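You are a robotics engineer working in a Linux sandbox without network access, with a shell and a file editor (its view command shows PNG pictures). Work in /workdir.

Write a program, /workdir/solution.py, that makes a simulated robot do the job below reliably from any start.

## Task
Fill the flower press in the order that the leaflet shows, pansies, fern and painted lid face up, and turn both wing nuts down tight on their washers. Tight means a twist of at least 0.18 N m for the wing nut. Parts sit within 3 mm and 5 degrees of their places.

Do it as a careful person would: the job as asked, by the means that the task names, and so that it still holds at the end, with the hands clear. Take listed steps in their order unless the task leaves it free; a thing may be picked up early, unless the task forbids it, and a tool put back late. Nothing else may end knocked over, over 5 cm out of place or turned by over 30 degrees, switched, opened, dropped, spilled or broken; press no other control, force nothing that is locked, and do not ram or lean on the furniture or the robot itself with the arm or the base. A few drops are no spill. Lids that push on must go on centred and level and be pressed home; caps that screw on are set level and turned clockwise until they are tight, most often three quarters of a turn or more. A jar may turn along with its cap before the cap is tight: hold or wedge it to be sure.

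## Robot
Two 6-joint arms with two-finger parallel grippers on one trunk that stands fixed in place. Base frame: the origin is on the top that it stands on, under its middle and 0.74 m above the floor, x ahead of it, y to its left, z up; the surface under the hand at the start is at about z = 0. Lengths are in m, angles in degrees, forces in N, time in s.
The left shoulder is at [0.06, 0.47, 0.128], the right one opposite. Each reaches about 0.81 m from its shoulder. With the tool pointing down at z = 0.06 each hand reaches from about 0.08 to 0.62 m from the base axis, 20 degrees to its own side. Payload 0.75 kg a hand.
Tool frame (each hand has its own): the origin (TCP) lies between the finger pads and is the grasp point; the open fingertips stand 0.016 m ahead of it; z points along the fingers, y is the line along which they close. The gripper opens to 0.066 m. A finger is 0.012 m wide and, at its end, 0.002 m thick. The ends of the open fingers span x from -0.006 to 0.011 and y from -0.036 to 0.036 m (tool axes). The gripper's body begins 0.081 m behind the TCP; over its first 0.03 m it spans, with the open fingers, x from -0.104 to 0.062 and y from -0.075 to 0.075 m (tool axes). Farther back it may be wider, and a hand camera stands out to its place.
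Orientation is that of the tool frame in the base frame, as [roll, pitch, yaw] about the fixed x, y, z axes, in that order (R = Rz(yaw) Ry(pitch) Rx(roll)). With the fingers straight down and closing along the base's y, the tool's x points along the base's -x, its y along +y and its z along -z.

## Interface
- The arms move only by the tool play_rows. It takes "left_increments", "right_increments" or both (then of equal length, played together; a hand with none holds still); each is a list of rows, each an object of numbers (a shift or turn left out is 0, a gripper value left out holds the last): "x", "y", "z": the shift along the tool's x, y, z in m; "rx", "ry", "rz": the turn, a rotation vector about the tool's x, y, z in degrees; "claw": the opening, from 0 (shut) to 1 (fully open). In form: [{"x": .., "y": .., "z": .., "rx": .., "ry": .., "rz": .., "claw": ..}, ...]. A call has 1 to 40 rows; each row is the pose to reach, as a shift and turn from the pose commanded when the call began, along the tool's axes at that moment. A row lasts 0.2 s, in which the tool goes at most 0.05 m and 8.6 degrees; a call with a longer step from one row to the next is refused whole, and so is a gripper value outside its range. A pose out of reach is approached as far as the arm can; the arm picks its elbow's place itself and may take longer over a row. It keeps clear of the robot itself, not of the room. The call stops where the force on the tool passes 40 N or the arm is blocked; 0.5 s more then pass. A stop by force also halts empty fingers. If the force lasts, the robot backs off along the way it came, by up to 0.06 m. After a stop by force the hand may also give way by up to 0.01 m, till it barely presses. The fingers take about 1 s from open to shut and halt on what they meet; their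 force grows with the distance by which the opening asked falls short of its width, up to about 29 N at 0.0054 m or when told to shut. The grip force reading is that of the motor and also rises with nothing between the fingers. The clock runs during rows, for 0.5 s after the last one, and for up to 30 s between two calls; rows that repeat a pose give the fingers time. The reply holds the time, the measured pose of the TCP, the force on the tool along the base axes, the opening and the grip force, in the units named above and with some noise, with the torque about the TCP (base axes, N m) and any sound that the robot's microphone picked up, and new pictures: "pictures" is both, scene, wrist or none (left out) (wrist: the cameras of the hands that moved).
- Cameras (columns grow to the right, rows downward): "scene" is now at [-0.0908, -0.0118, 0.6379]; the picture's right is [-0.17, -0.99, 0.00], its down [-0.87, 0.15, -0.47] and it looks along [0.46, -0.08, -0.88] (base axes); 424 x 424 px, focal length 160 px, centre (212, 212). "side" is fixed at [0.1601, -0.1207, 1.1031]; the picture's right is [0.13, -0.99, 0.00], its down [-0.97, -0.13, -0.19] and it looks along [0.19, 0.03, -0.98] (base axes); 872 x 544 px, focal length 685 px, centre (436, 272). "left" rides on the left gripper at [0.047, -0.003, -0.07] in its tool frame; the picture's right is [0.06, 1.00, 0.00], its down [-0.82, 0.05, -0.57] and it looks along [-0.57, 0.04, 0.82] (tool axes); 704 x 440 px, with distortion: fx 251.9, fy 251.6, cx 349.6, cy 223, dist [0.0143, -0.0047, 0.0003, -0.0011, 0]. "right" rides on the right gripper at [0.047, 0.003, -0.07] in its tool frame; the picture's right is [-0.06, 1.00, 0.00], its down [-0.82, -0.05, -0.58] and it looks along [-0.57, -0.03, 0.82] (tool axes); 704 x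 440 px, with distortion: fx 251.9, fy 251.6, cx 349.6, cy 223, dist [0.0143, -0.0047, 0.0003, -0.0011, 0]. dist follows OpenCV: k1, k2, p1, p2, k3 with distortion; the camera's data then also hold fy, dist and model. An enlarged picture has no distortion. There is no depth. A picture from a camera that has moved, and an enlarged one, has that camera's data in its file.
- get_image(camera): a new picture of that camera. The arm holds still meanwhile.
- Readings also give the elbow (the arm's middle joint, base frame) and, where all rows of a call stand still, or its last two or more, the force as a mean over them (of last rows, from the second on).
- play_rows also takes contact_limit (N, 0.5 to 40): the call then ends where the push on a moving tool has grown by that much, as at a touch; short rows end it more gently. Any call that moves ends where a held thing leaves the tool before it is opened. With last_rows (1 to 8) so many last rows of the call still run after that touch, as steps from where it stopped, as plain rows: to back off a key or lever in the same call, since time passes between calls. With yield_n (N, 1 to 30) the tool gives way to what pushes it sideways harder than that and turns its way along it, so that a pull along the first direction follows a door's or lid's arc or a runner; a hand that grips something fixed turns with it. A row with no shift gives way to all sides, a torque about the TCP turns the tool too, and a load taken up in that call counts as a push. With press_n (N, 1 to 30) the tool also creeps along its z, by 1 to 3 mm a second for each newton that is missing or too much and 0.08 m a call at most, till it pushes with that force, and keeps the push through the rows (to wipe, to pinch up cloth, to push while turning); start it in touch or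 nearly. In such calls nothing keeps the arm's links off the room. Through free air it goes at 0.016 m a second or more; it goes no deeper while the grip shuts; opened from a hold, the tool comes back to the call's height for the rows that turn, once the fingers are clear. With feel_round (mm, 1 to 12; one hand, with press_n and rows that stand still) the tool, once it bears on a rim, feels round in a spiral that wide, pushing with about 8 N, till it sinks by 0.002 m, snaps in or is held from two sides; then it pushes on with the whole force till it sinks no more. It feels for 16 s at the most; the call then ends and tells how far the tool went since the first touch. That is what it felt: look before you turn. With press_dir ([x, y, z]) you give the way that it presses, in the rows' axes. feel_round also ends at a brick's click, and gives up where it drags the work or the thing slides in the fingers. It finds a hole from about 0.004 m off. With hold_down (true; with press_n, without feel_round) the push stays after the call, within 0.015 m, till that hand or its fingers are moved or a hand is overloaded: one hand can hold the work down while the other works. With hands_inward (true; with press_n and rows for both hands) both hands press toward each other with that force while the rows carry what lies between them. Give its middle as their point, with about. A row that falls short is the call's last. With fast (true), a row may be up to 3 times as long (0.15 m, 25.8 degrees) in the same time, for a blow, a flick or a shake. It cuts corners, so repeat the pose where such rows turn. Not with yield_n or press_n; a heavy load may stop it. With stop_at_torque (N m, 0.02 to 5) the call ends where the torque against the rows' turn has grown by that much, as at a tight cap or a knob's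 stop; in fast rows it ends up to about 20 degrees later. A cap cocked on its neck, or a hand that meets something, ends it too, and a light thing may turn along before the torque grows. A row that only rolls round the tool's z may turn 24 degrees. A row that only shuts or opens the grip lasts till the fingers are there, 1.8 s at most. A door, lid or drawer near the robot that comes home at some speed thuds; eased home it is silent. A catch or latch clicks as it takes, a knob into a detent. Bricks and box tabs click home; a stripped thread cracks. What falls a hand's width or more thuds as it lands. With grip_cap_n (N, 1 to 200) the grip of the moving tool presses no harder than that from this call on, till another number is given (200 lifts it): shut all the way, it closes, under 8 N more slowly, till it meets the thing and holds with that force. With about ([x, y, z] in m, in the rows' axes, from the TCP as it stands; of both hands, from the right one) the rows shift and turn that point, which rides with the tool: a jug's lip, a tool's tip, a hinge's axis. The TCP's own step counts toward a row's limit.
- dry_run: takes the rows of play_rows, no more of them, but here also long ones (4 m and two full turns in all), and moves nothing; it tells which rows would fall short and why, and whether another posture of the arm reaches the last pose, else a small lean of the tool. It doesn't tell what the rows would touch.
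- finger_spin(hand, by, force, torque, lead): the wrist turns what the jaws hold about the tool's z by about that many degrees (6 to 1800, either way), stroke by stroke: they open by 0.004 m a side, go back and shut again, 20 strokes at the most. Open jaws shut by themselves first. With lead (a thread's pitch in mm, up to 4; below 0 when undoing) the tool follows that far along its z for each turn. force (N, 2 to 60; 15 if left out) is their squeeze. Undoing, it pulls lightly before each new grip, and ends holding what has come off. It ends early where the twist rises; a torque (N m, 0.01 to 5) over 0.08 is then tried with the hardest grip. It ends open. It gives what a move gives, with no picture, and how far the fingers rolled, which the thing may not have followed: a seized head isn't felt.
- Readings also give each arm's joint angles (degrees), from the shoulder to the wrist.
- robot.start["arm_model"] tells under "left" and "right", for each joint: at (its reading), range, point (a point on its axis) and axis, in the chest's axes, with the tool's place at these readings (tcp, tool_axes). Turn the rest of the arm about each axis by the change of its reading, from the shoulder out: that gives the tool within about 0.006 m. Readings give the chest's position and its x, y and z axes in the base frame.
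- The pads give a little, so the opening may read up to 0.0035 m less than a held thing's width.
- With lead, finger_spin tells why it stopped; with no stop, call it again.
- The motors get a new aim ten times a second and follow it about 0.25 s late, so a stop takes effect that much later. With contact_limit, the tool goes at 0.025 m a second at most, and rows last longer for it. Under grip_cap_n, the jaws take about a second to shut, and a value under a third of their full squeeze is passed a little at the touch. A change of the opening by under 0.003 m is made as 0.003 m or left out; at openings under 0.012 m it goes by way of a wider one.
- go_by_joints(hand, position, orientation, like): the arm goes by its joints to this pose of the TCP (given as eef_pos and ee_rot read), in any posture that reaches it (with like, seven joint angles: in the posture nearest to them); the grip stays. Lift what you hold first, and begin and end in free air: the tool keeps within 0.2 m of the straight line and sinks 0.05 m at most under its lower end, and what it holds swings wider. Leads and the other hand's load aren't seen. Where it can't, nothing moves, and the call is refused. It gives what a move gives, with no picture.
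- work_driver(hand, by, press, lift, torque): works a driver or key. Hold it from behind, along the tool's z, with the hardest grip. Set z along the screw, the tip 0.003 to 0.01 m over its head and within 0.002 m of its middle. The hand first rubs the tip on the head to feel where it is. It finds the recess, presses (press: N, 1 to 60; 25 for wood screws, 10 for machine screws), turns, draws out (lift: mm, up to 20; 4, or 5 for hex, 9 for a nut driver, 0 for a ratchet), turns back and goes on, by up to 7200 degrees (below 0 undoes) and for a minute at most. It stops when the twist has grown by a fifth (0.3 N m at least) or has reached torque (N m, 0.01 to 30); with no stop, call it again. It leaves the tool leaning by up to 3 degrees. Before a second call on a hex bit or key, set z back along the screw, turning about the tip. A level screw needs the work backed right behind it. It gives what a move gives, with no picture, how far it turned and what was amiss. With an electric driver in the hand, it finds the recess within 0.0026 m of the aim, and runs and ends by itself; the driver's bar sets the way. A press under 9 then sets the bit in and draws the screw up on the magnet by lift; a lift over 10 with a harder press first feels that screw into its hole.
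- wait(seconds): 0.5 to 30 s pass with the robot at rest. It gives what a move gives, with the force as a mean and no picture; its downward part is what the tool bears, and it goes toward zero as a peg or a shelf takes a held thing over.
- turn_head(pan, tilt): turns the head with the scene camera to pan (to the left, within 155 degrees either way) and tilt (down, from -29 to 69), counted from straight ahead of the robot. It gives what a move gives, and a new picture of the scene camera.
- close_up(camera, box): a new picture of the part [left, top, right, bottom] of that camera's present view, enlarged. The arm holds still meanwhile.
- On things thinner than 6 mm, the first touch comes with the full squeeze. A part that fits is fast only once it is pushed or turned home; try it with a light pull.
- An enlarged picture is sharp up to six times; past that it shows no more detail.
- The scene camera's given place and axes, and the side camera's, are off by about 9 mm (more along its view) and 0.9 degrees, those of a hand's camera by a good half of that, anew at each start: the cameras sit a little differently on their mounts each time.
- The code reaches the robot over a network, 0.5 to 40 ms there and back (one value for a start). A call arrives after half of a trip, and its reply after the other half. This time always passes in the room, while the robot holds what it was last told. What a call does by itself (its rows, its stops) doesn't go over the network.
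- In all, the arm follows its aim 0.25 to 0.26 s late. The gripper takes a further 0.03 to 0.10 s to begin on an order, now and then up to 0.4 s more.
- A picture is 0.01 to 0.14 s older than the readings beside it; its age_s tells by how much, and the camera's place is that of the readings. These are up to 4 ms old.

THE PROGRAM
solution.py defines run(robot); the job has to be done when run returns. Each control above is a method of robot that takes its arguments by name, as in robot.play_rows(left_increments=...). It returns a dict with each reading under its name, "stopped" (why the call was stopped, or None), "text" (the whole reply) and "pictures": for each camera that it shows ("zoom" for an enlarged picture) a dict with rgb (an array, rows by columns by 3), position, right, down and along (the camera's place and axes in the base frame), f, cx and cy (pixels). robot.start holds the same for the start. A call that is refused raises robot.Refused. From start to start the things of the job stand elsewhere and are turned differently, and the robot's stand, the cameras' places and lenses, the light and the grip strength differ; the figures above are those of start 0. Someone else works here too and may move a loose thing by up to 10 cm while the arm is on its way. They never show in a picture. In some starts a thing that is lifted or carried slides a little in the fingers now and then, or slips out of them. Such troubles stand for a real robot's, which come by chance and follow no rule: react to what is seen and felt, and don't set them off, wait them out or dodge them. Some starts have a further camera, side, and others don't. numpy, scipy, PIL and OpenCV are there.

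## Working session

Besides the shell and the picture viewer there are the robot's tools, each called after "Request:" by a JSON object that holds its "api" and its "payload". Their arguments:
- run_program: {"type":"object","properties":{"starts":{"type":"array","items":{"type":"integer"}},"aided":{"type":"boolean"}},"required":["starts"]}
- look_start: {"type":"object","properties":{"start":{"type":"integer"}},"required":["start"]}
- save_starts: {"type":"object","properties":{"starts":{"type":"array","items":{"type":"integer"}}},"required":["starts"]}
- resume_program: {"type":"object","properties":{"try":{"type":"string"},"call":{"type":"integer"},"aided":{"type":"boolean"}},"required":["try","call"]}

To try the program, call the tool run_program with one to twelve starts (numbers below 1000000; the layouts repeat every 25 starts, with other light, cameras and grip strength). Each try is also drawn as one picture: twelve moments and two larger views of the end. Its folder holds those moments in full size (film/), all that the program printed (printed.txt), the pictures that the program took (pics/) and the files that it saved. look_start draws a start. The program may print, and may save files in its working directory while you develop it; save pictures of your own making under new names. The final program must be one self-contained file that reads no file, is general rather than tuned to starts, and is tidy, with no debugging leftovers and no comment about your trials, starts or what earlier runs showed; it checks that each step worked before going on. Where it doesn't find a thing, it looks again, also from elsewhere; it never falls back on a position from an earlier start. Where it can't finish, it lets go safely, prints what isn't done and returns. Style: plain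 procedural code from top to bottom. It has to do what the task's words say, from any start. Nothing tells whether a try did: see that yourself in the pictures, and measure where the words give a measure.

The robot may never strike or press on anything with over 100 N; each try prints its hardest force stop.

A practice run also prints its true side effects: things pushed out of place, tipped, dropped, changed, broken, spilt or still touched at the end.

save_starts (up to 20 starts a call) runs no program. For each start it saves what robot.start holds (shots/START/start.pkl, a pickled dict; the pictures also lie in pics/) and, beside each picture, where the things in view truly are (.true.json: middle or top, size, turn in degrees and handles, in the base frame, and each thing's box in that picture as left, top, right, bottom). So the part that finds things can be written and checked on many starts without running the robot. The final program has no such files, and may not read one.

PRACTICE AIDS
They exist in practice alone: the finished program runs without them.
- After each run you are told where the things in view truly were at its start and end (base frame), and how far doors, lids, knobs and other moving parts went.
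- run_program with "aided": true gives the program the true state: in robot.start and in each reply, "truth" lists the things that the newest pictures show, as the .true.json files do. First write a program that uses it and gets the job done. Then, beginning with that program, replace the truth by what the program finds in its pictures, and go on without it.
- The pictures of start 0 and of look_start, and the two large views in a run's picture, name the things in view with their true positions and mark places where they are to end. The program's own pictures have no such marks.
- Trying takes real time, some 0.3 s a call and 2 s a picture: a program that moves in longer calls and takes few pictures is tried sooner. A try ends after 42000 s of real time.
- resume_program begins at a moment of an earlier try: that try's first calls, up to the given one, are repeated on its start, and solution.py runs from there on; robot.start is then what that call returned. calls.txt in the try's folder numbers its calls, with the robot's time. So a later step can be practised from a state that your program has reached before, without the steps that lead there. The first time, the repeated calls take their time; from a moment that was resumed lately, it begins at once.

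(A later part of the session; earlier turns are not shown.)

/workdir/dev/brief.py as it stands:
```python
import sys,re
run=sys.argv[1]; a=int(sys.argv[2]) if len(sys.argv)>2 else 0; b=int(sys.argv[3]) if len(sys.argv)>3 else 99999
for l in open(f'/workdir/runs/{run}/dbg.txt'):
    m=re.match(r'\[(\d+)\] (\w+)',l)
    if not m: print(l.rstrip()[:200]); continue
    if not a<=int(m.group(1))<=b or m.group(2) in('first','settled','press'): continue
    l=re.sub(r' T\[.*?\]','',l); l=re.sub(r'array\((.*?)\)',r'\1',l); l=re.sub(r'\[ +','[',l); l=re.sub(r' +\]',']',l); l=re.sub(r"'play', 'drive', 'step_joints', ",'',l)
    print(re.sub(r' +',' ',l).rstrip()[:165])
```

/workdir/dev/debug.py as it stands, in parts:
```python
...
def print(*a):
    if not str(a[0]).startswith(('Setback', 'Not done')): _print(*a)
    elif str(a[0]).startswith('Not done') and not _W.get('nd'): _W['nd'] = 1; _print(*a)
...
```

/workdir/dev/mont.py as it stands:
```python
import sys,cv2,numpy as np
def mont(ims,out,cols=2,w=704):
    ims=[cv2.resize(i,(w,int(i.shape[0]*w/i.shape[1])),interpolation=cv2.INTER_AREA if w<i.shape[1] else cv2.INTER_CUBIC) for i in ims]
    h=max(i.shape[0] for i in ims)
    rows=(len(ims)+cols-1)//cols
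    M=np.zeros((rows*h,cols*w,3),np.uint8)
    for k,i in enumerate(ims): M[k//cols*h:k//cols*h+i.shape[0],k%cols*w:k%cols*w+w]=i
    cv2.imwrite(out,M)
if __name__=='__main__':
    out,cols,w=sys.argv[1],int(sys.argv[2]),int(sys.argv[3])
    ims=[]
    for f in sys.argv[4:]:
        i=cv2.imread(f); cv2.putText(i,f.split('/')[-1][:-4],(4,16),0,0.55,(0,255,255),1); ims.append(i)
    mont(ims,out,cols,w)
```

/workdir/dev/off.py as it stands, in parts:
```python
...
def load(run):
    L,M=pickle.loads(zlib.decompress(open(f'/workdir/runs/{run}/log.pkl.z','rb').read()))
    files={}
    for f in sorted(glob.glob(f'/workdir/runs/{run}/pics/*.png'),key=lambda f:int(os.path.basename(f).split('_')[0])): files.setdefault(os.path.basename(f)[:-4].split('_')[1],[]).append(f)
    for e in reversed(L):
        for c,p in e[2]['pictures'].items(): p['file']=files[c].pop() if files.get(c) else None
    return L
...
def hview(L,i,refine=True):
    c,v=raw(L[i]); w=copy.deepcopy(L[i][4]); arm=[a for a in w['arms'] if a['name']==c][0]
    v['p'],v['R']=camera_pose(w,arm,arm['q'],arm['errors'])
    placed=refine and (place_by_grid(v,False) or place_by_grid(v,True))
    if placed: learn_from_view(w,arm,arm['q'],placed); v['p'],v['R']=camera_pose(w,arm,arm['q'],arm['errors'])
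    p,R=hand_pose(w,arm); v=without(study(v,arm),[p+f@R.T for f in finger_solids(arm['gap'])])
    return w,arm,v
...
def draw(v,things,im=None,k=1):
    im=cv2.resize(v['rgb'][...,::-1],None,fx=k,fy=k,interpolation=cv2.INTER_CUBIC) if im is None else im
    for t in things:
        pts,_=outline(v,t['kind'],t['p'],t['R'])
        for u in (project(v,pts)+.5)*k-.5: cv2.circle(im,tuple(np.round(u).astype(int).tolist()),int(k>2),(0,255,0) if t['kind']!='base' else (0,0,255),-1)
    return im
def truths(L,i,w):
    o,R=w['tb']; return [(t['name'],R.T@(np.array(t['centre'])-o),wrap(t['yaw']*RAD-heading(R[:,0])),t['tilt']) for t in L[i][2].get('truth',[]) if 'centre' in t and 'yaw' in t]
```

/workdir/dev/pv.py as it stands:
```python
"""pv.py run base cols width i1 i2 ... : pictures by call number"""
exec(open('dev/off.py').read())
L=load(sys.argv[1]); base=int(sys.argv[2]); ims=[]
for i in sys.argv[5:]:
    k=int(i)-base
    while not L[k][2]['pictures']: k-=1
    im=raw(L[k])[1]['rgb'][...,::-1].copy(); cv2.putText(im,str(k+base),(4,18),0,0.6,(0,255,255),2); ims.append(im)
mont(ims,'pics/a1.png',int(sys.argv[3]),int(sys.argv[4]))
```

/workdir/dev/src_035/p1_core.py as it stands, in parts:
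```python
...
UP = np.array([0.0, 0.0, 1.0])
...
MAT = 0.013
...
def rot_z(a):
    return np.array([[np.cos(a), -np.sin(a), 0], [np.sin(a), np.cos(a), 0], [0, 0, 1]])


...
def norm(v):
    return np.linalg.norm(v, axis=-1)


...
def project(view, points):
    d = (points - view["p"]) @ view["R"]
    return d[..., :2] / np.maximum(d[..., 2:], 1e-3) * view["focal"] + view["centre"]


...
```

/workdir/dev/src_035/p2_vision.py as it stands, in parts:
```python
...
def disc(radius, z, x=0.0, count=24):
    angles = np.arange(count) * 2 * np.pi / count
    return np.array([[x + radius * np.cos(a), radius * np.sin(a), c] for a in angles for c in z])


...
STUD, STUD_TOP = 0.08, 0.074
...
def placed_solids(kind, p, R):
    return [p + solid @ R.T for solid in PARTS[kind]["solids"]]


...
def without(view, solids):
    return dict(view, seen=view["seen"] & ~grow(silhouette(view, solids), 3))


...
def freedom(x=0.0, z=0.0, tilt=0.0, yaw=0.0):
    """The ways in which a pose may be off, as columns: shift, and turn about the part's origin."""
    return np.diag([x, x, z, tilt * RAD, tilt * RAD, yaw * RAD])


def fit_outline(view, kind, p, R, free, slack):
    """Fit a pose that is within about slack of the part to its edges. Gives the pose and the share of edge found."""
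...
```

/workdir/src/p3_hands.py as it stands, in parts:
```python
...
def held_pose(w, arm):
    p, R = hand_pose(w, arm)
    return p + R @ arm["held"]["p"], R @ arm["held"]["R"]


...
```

```bash
cd /workdir && python3 dev/brief.py 037_start15 565 | grep -v -E "closer|located|\] base| pic " | cut -c1-150 | head -150
```

```text
[565] seated washer 0.95 0.92 [0.9 0.3 -0.1] [0. 0.] | [-143.5 11.4 71.] y180 t0
[582] gripped l p[-128. 307.4 30.9] yaw-69.1 z[0.1 -0.1] gap12.9 gf22.4 F[-0.3 0.9 -0.7] miss [1.2 -1.3 0.9] merit 0
[598] hold 0.85 moved 0.7 [4.5 0.1 17.6] z [1.1 -0.] at [-142.4 170.6 102.] tilt [-0. 1.2] | [-143. 170.4 112.] y89 t0
[603] TRIAL (0, 0)
[604] dipped 0.0025 l p[-143.5 166.4 100.3] yaw-90.1 z[0.3 1.1] gap12.9 gf22.6 F[-2.4 5.4 0.8] [-143.3 171.3 82.8]
[606] hold 0.87 moved 0.5 [4.3 0.2 18.] z [1.5 0.1] at [-143.3 170.6 82.3] tilt [-0.1 0.5] | [-144. 170.5 93.] y90 t1
[607] dipped 0.007 l p[-143. 165.3 98.9] yaw-90.1 z[0.3 0.9] gap12.9 gf22.3 F[-0.3 -0.3 3.5] [-142.8 169.8 81.]
[609] hold 0.86 moved 0.1 [4.3 0.2 17.9] z [1.4 0.1] at [-142.9 170. 80.9] tilt [-0.2 0.5] | [-143. 170.4 91.] y89 t1
[613] hold 0.88 moved 0.5 [4.6 0.1 17.5] z [1.1 0.] at [-143.9 171.6 103.5] tilt [-0. -0.3] | [-144. 171.5 114.] y90 t1
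[615] TRIAL (1.2, 0)
[616] dipped 0.0025 l p[-142.7 166.5 100.9] yaw-89.9 z[0.1 1.5] gap12.9 gf22.6 F[-3.6 6.1 1.] [-142.5 171.5 83.5]
[618] hold 0.90 moved 0.3 [4.5 0.2 17.8] z [1.2 0.1] at [-142.6 171.5 82.5] tilt [0.1 -0.5] | [-143. 171.4 93.] y90 t1
[619] dipped 0.007 l p[-142.3 166.8 96.] yaw-90.4 z[-0.2 2.1] gap12.9 gf22.6 F[-1.4 2.7 4.2] [-142.2 171.9 78.4]
[621] hold 0.85 moved 1.1 [4.3 0.2 17.4] z [3.3 -0.4] at [-142.2 171.8 78.7] tilt [-0.2 1.3] | [-142. 171.4 89.] y89 t0
[626] hold 0.90 moved 2.6 [4.3 0.2 18.] z [-1.7 -0.3] at [-141.5 171. 100.2] tilt [-0.1 -5.4] | [-142. 169.4 111.] y88 t8
[628] TRIAL (0, -1.2)
[629] dipped 0.0025 l p[-140.9 172. 102.4] yaw-91.2 z[0.1 -1.3] gap12.9 gf22.9 F[-2.6 6. -0.9] [-140.5 175.9 84.3]
[631] hold 0.89 moved 0.4 [4.7 0.2 17.9] z [-2. 0.2] at [-140.8 176.2 84.3] tilt [0.1 -0.7] | [-141. 176.4 95.] y87 t2
[632] dipped 0.007 l p[-141.1 172.1 97.1] yaw-91.2 z[-0.2 -0.6] gap12.9 gf22.5 F[-3.3 8.9 0.3] [-140.9 176.6 79.1]
[634] hold 0.87 moved 0.9 [4.7 0.2 17.8] z [0. -0.2] at [-140.9 176.5 79.1] tilt [-0. 0.7] | [-141. 176.4 89.] y87 t0
[638] hold 0.77 moved 2.0 [5.4 0.1 16.9] z [-3.4 -0.5] at [-141. 176.5 102.5] tilt [-0.6 -3.5] | [-141. 174.4 112.] y86 t8
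[643] TRIAL (-2, 0)
[644] dipped 0.0025 l p[-141.2 175.3 100.] yaw-92.3 z[-1.1 -3.] gap12.9 gf22.4 F[-3. 6.8 -0.8] [-141.2 179.8 82.8]
[646] hold 0.92 moved 1.4 [5. 0.2 18.] z [-2.6 -0.6] at [-141.1 179.3 81.6] tilt [0.4 0.4] | [-141. 179.4 92.] y86 t1
[647] dipped 0.007 l p[-140.9 175.6 97.2] yaw-92.3 z[-1.3 -2.6] gap12.9 gf22.1 F[-2. 4.2 1.6] [-140.9 179.8 79.]
[649] hold 0.92 moved 0.4 [4.9 0.2 18.] z [-1.5 -0.4] at [-141. 179.7 78.8] tilt [0.8 1.1] | [-141. 179.4 89.] y86 t1
[654] hold 0.83 moved 1.9 [5.2 0.2 18.2] z [-6. -0.2] at [-140.9 181.7 102.7] tilt [-0.1 -4.4] | [-141. 180.4 113.] y85 t9
[656] TRIAL (3.5, 0)
[657] dipped 0.0025 l p[-140.3 187.9 102.2] yaw-93.2 z[-0.4 -6.2] gap12.9 gf22.4 F[-1.6 4. 1.3] [-139.9 191.1 83.6]
[659] hold 0.84 moved 0.5 [5.5 0.1 18.] z [-7. 0.3] at [-140.2 191.5 83.5] tilt [0.3 -0.8] | [-140. 191.4 93.] y84 t2
[660] dipped 0.007 l p[-140.7 188.6 97.9] yaw-93.2 z[-0.7 -5.6] gap12.9 gf22.6 F[-2.5 5.5 0.2] [-140.5 192.3 79.4]
[662] hold 0.92 moved 0.8 [5.3 0.2 18.4] z [-5.4 -0.] at [-140.4 191.9 78.9] tilt [0.3 0.3] | [-140. 191.4 89.] y84 t0
[667] hold 0.88 moved 2.3 [5.7 0.2 18.5] z [-10.9 0.] at [-141. 187.2 101.3] tilt [-0.2 -5.9] | [-141. 186.4 112.] y83 t8
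[670] TRIAL (0, 2)
[671] dipped 0.0025 l p[-138.9 190.2 103.8] yaw-94.0 z[-0.7 -10.3] gap12.9 gf22.7 F[-0.7 2.1 1.6] [-138.6 192.5 84.6]
[673] hold 0.88 moved 0.4 [6. 0.1 18.4] z [-11.9 0.3] at [-138.9 192.8 84.3] tilt [0.3 -1.7] | [-139. 192.4 94.] y83 t2
[674] dipped 0.007 l p[-139.1 190.9 98.9] yaw-94.0 z[-1. -9.7] gap12.9 gf22.6 F[-2.8 7.6 0.1] [-138.9 193.6 79.7]
[676] hold 0.88 moved 0.6 [6. 0.2 18.6] z [-13. 0.2] at [-139. 193.7 79.4] tilt [0.4 -3.5] | [-139. 193.4 90.] y83 t0
[680] hold 0.84 moved 2.0 [6.9 0.2 18.2] z [-18.5 -0.5] at [-140.7 192.9 102.4] tilt [-1.2 -5.7] | [-141. 191.4 113.] y82 t8
[682] TRIAL (0, 0)
[683] dipped 0.0025 l p[-139.8 198.4 103.5] yaw-95.0 z[-1.8 -17.6] gap12.9 gf22.7 F[-4.4 7.3 -2.5] [-139.6 199.3 84.1]
[685] hold 0.85 moved 0.4 [7.1 0.2 17.9] z [-18.6 -0.5] at [-139.5 199.5 84.1] tilt [-0.3 -0.9] | [-140. 199.4 94.] y81 t2
[687] dipped 0.007 l p[-138.8 199.3 99.9] yaw-94.9 z[-2. -17.3] gap12.9 gf22.3 F[0.1 -1. 3.3] [-138.7 200.6 80.7]
[689] hold 0.86 moved 0.7 [6.9 0.2 18.3] z [-17.4 -0.6] at [-139. 200.4 80.] tilt [-0. 0.] | [-138.9 200.4 90.] y81 t0
[694] seated nut 0.94 0.76 [1.6 2. 5.] [-0. 0.] | [-139.9 200.4 89.] y81 t0
[701] body 0.92 [-146.1 122.3 13.] 84.3 | [-147.2 121.5 50.] y84 t0
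[707] holding r p[-154. 40.6 37.6] yaw-95.8 z[1.9 19.8] gap53.7 gf17.6 F[-0.4 0.1 -0.9]
[711] body 0.92 [-145.6 120.1 13.] 84.9 | [-146.2 120.5 50.] y85 t0
[711] seated nut 0.95 0.77 [-0.6 0.8 5.6] [-0.1 0.] | [-138.9 200.4 89.] y82 t0
[715] straddled l p[-139.1 200.9 96.5] yaw81.5 z[0.1 0.] gap50.0 gf0.1 F[0.8 -0.2 -2.7] q5 -144 | [-138.9 200.4 89.] y82 t0 | [-146.2 120.5 50.] y85 t
[719] drifted [0.9 0.3 -2.7]
[723] drifted [0.3 -0.2 -3.1]
[732] drifted [-0. 1. -1.8]
[744] drifted [0.7 -0.4 -1.9]
[752] drifted [1. -0.8 -2.3]
[757] drifted [-0.6 0.2 -2.8]
[761] drifted [-0.5 -0. -3.2]
[766] drifted [0.9 -1.8 0.6]
[769] STOPPED ['roll', 'run_down', 'screw_down', 'main', 'run'] stopped in row 5 (left hand): the torque grew by the amount asked; the commanded pose 
[769] run down l p[-139.2 200.1 94.4] yaw-55.7 z[0.4 -0.8] gap17.0 gf0.0 F[-0.8 0.4 -0.2] q5 -6 | [-138.9 201.4 83.] y-16 t0 | [-146.2 121.5 50.] y85 
[776] body 0.91 [-146.2 120.2 13.] 84.5 | [-146.2 121.5 50.] y85 t0
[776] seated nut 0.78 0.59 [-0.4 1.2 -0.2] [0. 0.1] | [-138.9 200.4 83.] y-16 t0
[779] straddled l p[-138.8 201. 95.4] yaw-16.1 z[0.3 -0.3] gap50.0 gf0.0 F[1.7 -4.9 0.6] q5 -46 | [-138.9 200.4 83.] y-16 t0 | [-146.2 120.5 50.] y85 
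[784] hub friction 0.01 l p[-137.7 200.7 95.6] yaw-16.2 z[0.7 -0.6] gap12.6 gf32.7 F[3.6 -7.4 1.8] q5 -46 | [-138.9 200.4 83.] y-16 t0 | [-147.2 120.5
[793] twisted [0.0, 0.02, 0.01, 0.16, 0.2, 0.27, 0.22, 0.19, 0.32, 0.34] l p[-137.9 200.6 96.3] yaw-104.6 z[0.5 -0.5] gap12.2 gf33.0 F[-0.5 2.7 0.3] q
[819] gripped r p[-132.8 -130.6 31.2] yaw-74.9 z[-0.3 -0.2] gap12.9 gf20.1 F[1.6 2.4 -0.6] miss [-0.6 0.1 1.2] merit 0
[836] hold 0.86 moved 1.8 [3.8 0.3 17.7] z [0.9 -0.4] at [-153.6 38.3 109.9] tilt [0.6 -0.8] | [-153.4 37.5 119.] y-94 t1
[837] TRIAL (0, 0)
[839] dipped 0.0025 r p[-154.3 46.8 98.8] yaw84.0 z[0.1 -1.6] gap12.9 gf20.9 F[-4.9 -9.4 -1.5] [-155. 42.6 81.2]
[841] hold 0.86 moved 1.4 [4.9 0.2 17.2] z [-0.2 0.7] at [-154.7 41.6 81.4] tilt [-0.8 1.9] | [-154.4 41.5 91.] y-90 t3
[842] dipped 0.007 r p[-153.8 47.1 96.6] yaw84.0 z[-0. -1.9] gap12.9 gf20.5 F[-3.2 -8.6 1.7] [-154.5 41.7 79.5]
[844] hold 0.86 moved 1.2 [4.8 0.3 17.] z [2.4 -0.] at [-154.4 42. 79.6] tilt [-0.2 -0.6] | [-154.4 41.5 89.] y-90 t0
[849] hold 0.82 moved 1.8 [4.7 0.3 17.6] z [-0.5 0.8] at [-155.5 42.6 109.1] tilt [-0.3 3.4] | [-155.4 43.5 118.] y-88 t11
[855] TRIAL (-1.2, 0)
[856] dipped 0.0025 r p[-155.6 39.8 101.1] yaw84.9 z[-1. -0.1] gap12.9 gf20.2 F[-3.2 -5.1 0.8] [-156.7 35.1 83.6]
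[858] hold 0.91 moved 0.5 [4.9 0.2 17.5] z [-0.2 0.7] at [-156.4 34.8 83.5] tilt [0.3 0.4] | [-156.4 34.5 93.] y-86 t1
[859] dipped 0.007 r p[-155.7 39.3 97.] yaw84.9 z[-1.3 -0.6] gap12.9 gf19.9 F[-3.4 -7.8 1.6] [-156.7 34.3 79.5]
[861] hold 0.90 moved 0.7 [4.7 0.2 17.7] z [1.4 0.7] at [-156.7 34.7 79.3] tilt [0.4 -0.8] | [-156.4 34.5 89.] y-86 t0
[866] hold 0.89 moved 8.2 [3.1 0.1 21.5] z [-8.5 0.5] at [-155.9 37.3 108.] tilt [1.2 10.] | [-156.4 36.5 121.] y-82 t12
[869] TRIAL (0, 1.2)
[871] dipped 0.0025 r p[-156.7 27.6 104.3] yaw89.9 z[-0.6 8.3] gap12.9 gf20.5 F[-1.4 -4.5 0.5] [-157.1 27.7 82.6]
[873] hold 0.87 moved 3.7 [5.2 0.1 19.2] z [-9.9 1.2] at [-156.7 25.4 84.5] tilt [-0.6 1.5] | [-156.4 24.5 95.] y-81 t2
[878] hold 0.91 moved 4.3 [6.2 0.2 19.3] z [-20.2 0.8] at [-155. 26.8 113.2] tilt [0. 10.5] | [-155.4 27.5 124.] y-77 t13
[881] TRIAL (0, -3)
[882] dipped 0.0025 r p[-151.8 16.3 104.5] yaw94.7 z[-2.6 19.5] gap12.9 gf20.5 F[-2.7 -5.5 -0.4] [-152.4 17. 84.2]
[884] hold 0.84 moved 1.1 [6.5 0.2 19.4] z [-19.8 0.7] at [-152.1 17.1 84.1] tilt [0.1 0.2] | [-152.5 16.5 95.] y-75 t2
[885] dipped 0.007 r p[-151.6 16.4 101.] yaw94.6 z[-2.8 19.2] gap12.9 gf20.5 F[-2. -4. 0.6] [-152.2 16.8 80.5]
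[887] hold 0.89 moved 0.9 [6.7 0.2 19.] z [-18.8 0.8] at [-152.1 16.6 80.8] tilt [0.4 -0.5] | [-152.5 15.5 91.] y-75 t1
[892] hold 0.85 moved 4.1 [6.9 0. 20.2] z [-25. 1.5] at [-155.3 15.9 109.8] tilt [-1.4 7.1] | [-155.5 15.5 121.] y-72 t12
[895] TRIAL (1.5, 1.5)
[896] dipped 0.0025 r p[-154.3 1.9 105.7] yaw98.7 z[-4.7 23.5] gap12.9 gf20.5 F[-2.5 -4.7 -0.2] [-155.1 4. 84.4]
[898] hold 0.82 moved 2.7 [8.1 0. 18.5] z [-25.3 1.2] at [-154.5 2.4 85.5] tilt [-0.4 1.4] | [-154.5 2.5 96.] y-72 t2
[903] hold 0.81 moved 1.9 [8.7 -0.2 18.1] z [-28.6 3.1] at [-155.1 5.1 113.1] tilt [-2.7 4.5] | [-155.5 6.5 123.] y-69 t12
[913] TRIAL (0, 0)
[914] dipped 0.0025 r p[-151.4 -4.1 104.8] yaw102.0 z[-8.9 26.3] gap12.9 gf20.9 F[0.1 -0.7 4.1] [-152.5 -3.2 84.8]
[916] hold 0.81 moved 1.7 [8.6 0.1 18.8] z [-28. 1.3] at [-152.6 -2.6 84.3] tilt [1.3 0.6] | [-152.5 -2.5 95.] y-69 t2
[917] dipped 0.007 r p[-152.1 -4.3 100.1] yaw101.6 z[-9.3 25.9] gap12.9 gf20.3 F[-1.2 -3.8 2.5] [-153.7 -3.3 79.5]
[919] hold 0.86 moved 1.1 [9. 0. 17.9] z [-27.9 2.] at [-153.4 -4. 80.] tilt [1.2 1.] | [-153.5 -3.5 90.] y-69 t2
[924] seated nut 0.92 0.79 [-1.2 0.2 5.] [-0. -0.] | [-154.5 -4.5 89.] y-69 t0
[930] body 0.92 [-171.7 73.4 13.] 102.2 | [-172.3 73.5 50.] y103 t0
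[935] holding l p[-189.8 155.1 37.4] yaw102.1 z[4.1 -19.6] gap54.7 gf18.4 F[0.6 -3.4 -1.5]
[939] body 0.96 [-172.1 75.1 13.] 102.4 | [-172.3 73.5 50.] y103 t0
[939] seated nut 0.96 0.77 [0.4 -0.6 6.2] [0. -0.] | [-154.5 -4.5 89.] y-69 t0
[944] straddled r p[-155.3 -3.3 94.7] yaw111.3 z[-0.2 -0.7] gap50.0 gf0.1 F[-2.9 -3.6 -2.5] q5 -48 | [-154.5 -3.5 89.] y-69 t0 | [-172.3 74.5 50.] y10
[952] drifted [-0.6 -0.8 -1.9]
[956] drifted [0. -1.4 -3.2]
[961] drifted [-1.3 -2.4 -2.8]
[966] drifted [0.3 -0.3 -3.6]
[975] drifted [-1.5 -1. -1.1]
[980] drifted [0.6 -0.6 -2.4]
[984] drifted [0.2 -0.3 -3.3]
[989] drifted [0.1 -1. -1.9]
[993] drifted [0.2 -1.5 -2.3]
[997] drifted [-0.4 -1.7 -3.1]
[1000] STOPPED ['roll', 'run_down', 'screw_down', 'main', 'run'] stopped in row 10 (right hand): the torque grew by the amount asked; the commanded po
[1000] run down r p[-153.1 -3.8 97.] yaw-24.4 z[0.3 -0.2] gap13.3 gf3.5 F[1.8 3. 1.4] q5 87 | [-155.5 -2.5 83.] y-173 t0 | [-173.3 75.5 50.] y103 t0
[1007] body 0.95 [-172.5 76.2 13.] 101.9 | [-173.3 75.5 50.] y102 t0
[1007] seated nut 0.86 0.61 [0.3 -0.8 0.4] [0. -0.1] | [-155.5 -2.5 83.] y-173 t0
[1010] straddled r p[-157.1 -2.6 95.2] yaw-173.8 z[-0.1 0.] gap50.0 gf0.0 F[-3.5 -5.2 -2.1] q5 -123 | [-155.5 -2.5 83.] y-173 t0 | [-173.3 75.5 50.] y
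[1014] drifted [-1.5 -1. -1.1]
[1016] hub friction 0.00 r p[-157. -2.9 95.9] yaw-173.8 z[0. -0.] gap12.6 gf33.1 F[1.1 -0.7 -0.4] q5 -123 | [-155.5 -2.5 83.] y-173 t0 | [-173.3 75.5 
[1030] twisted [0.0, 0.07, 0.03, 0.31, 0.29, 0.28, 0.28, 0.26, 0.34, 0.26, 0.26, 0.38, 0.28, 0.36, 0.45] r p[-158.1 -2.1 96.1] yaw48.1 z[-0.1 0.1] gap
```

```bash
cd /workdir && grep " pic " runs/037_start15/dbg.txt runs/036_start15/dbg.txt | cut -c1-110 | head -16 && python3 dev/pv.py 037_start15 485 3 520 586 589 592 595 598 606
```

```text
runs/037_start15/dbg.txt:[586] pic left nut 180 0.06 | [-144.3   90.5   50. ] y90 t0
runs/037_start15/dbg.txt:[589] pic left nut 180 0.085 | [-144.3   90.5   50. ] y90 t0
runs/037_start15/dbg.txt:[592] pic left nut 90 0.06 | [-144.3   90.5   50. ] y90 t0
runs/037_start15/dbg.txt:[595] pic left nut 90 0.085 | [-144.3   90.5   50. ] y90 t0
runs/037_start15/dbg.txt:[824] pic right nut 0 0.06 | [-146.2  121.5   50. ] y84 t0
runs/037_start15/dbg.txt:[827] pic right nut 0 0.085 | [-146.2  121.5   50. ] y84 t0
runs/037_start15/dbg.txt:[830] pic right nut 90 0.06 | [-146.2  121.5   50. ] y84 t0
runs/037_start15/dbg.txt:[833] pic right nut 90 0.085 | [-146.2  121.5   50. ] y84 t0
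runs/036_start15/dbg.txt:[507] pic left washer 180 0.06 | [-144.3   90.5   50. ] y90 t0
runs/036_start15/dbg.txt:[510] pic left washer 180 0.085 | [-144.3   90.5   50. ] y90 t0
runs/036_start15/dbg.txt:[513] pic left washer 90 0.06 | [-144.3   90.5   50. ] y90 t0
runs/036_start15/dbg.txt:[516] pic left washer 90 0.085 | [-144.3   90.5   50. ] y90 t0
runs/036_start15/dbg.txt:[555] pic right washer 0 0.06 | [-144.3   90.5   50. ] y90 t0
runs/036_start15/dbg.txt:[558] pic right washer 0 0.085 | [-144.3   90.5   50. ] y90 t0
runs/036_start15/dbg.txt:[561] pic right washer 90 0.06 | [-144.3   90.5   50. ] y90 t0
runs/036_start15/dbg.txt:[564] pic right washer 90 0.085 | [-144.3   90.5   50. ] y90 t0
```

View /workdir/pics/a1.png

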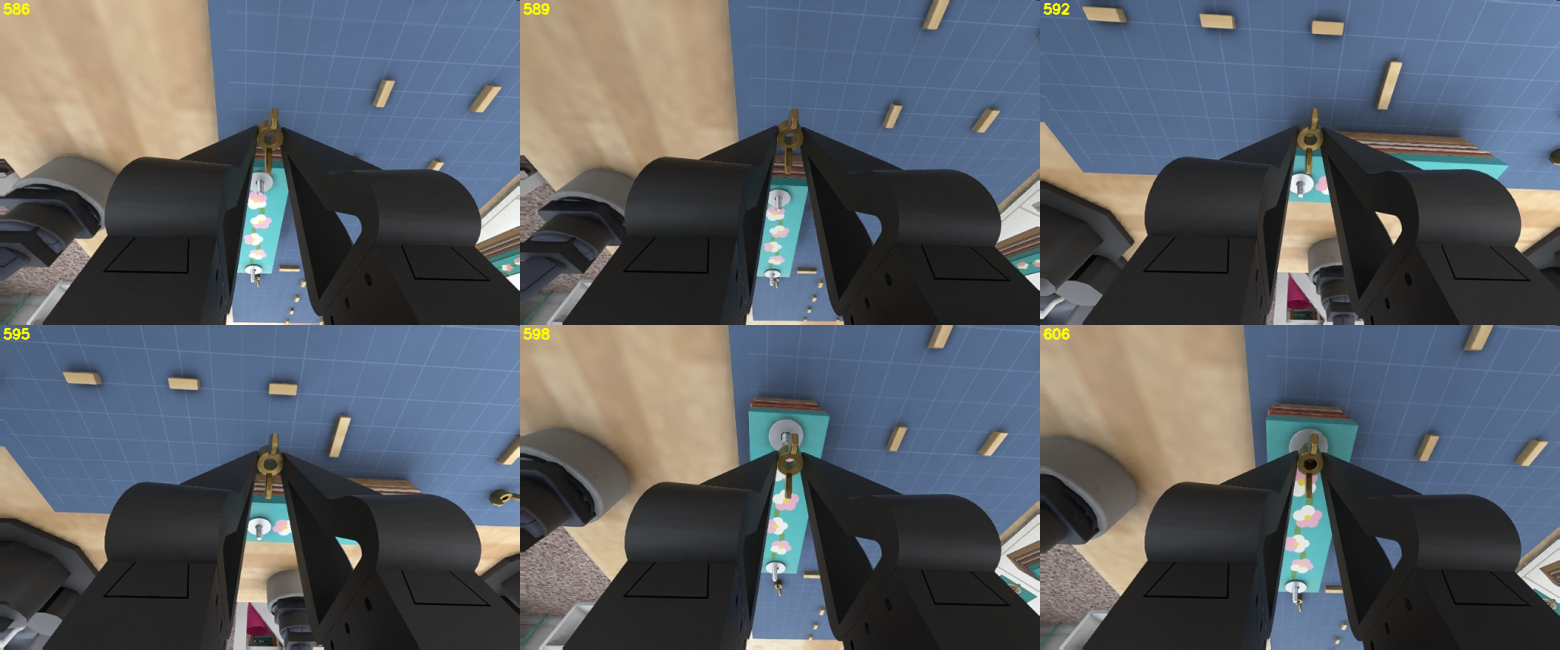

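```bash
cd /workdir && cat > dev/t54.py <<'E'
exec(open('dev/off.py').read())
ims=[]
for run,base,calls in (('036_start15',485,(507,510,513,516,519,555,558,561,564,567)),('037_start15',485,(586,589,592,595,824,827,830,833))):
  L=load(run)
  for c in calls:
    i=c-base; w,arm,v=hview(L,i); t=[t for t in truths(L,i,w) if 'base' in t[0]][0]
    R=rot_z(t[2]%np.pi); p=np.r_[t[1][:2],MAT]; st=p+R@[STUD*arm['side'],0,0]
    v=without(v,placed_solids(arm['held']['kind'],*held_pose(w,arm))+[p+disc(0.02,(0.05,0.09),-STUD*arm['side'])@R.T])
    across=np.cross(st-v['p'],UP); across/=norm(across); along=np.cross(UP,across)
    out=[]
    for e in (-0.002,0,0.002):
        fits=[fit_outline(v,'studs',p+along*e+across*a,R,freedom(x=0.002),0.0015) for a in (-0.003,-0.0015,0,0.0015,0.003)]
        q,_,s=max(fits,key=lambda f:f[2]); out.append('%.2f lat %.1f al %.1f'%(s,(q-p)@across*1000,(q-p)@along*1000))
    print(c,arm['name'],arm['held']['kind'],'across',across[:2].round(1),out)
    if c in (507,513,516,519,555,561,567,592):
        k=6; im=draw(v,[dict(kind='studs',p=q,R=R)],k=k); u=((project(v,st+[0,0,0.062])+.5)*k).astype(int)
        ims.append(cv2.copyMakeBorder(im,300,300,300,300,0)[u[1]+120:u[1]+480,u[0]+120:u[0]+480])
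mont(ims,'pics/a1.png',4,360)
E
python3 dev/t54.py
```

```text
507 left washer across [-1.  -0.1] ['0.89 lat -0.9 al -0.6', '0.88 lat -0.8 al -0.2', '0.57 lat -0.9 al 1.8']
510 left washer across [-1.  -0.1] ['0.90 lat -0.8 al -0.9', '0.88 lat -0.8 al -0.4', '0.76 lat -1.0 al 2.6']
513 left washer across [-0.1  1. ] ['0.80 lat 0.4 al -1.0', '0.79 lat 0.4 al -0.9', '0.52 lat 0.3 al 2.7']
516 left washer across [-0.1  1. ] ['0.92 lat 0.4 al -1.0', '0.89 lat 0.4 al -0.7', '0.64 lat 0.2 al 1.8']
519 left washer across [-0.9 -0.4] ['0.58 lat -1.0 al -1.1', '0.57 lat -1.0 al -0.2', '0.57 lat -1.1 al -0.1']
555 right washer across [ 1.  -0.1] ['0.79 lat 0.5 al -2.0', '0.78 lat 0.6 al 1.0', '0.78 lat 0.6 al 1.4']
558 right washer across [ 1.  -0.1] ['0.77 lat 0.4 al -1.9', '0.85 lat 0.3 al 0.9', '0.88 lat 0.4 al 1.5']
561 right washer across [0.1 1. ] ['0.81 lat 0.7 al -0.5', '0.81 lat 0.8 al -0.2', '0.63 lat 0.6 al 3.4']
564 right washer across [0.1 1. ] ['0.79 lat 0.7 al -1.2', '0.76 lat 0.7 al -0.4', '0.71 lat 1.2 al 1.5']
567 right washer across [ 0.9 -0.4] ['0.52 lat -0.3 al -0.2', '0.58 lat -0.4 al 0.4', '0.54 lat -0.3 al 1.0']
586 left nut across [-1.  -0.1] ['0.70 lat -1.6 al -1.9', '0.00 lat -1.3 al -0.2', '0.50 lat -1.1 al 2.0']
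589 left nut across [-1.  -0.1] ['0.09 lat -3.0 al -2.1', '0.15 lat -3.2 al 0.2', '0.45 lat -3.4 al 2.5']
592 left nut across [-0.1  1. ] ['0.64 lat 0.1 al -2.4', '0.50 lat 0.1 al 0.0', '0.35 lat 0.1 al 2.0']
595 left nut across [-0.1  1. ] ['0.29 lat -0.3 al -2.1', '0.61 lat 0.5 al -0.2', '0.44 lat 0.4 al 2.1']
824 right nut across [ 1.  -0.2] ['0.37 lat 2.8 al -2.2', '0.07 lat 3.4 al -0.3', '0.10 lat 3.3 al 2.3']
827 right nut across [ 1.  -0.1] ['0.73 lat 0.8 al -1.6', '0.18 lat 3.3 al 0.5', '0.37 lat 1.5 al 1.8']
830 right nut across [0.2 1. ] ['0.70 lat -0.2 al -0.8', '0.71 lat -0.0 al -0.4', '0.62 lat -1.8 al 2.3']
833 right nut across [0.2 1. ] ['0.80 lat -4.3 al -1.9', '0.71 lat -0.3 al -0.5', '0.63 lat -2.2 al 2.5']
```

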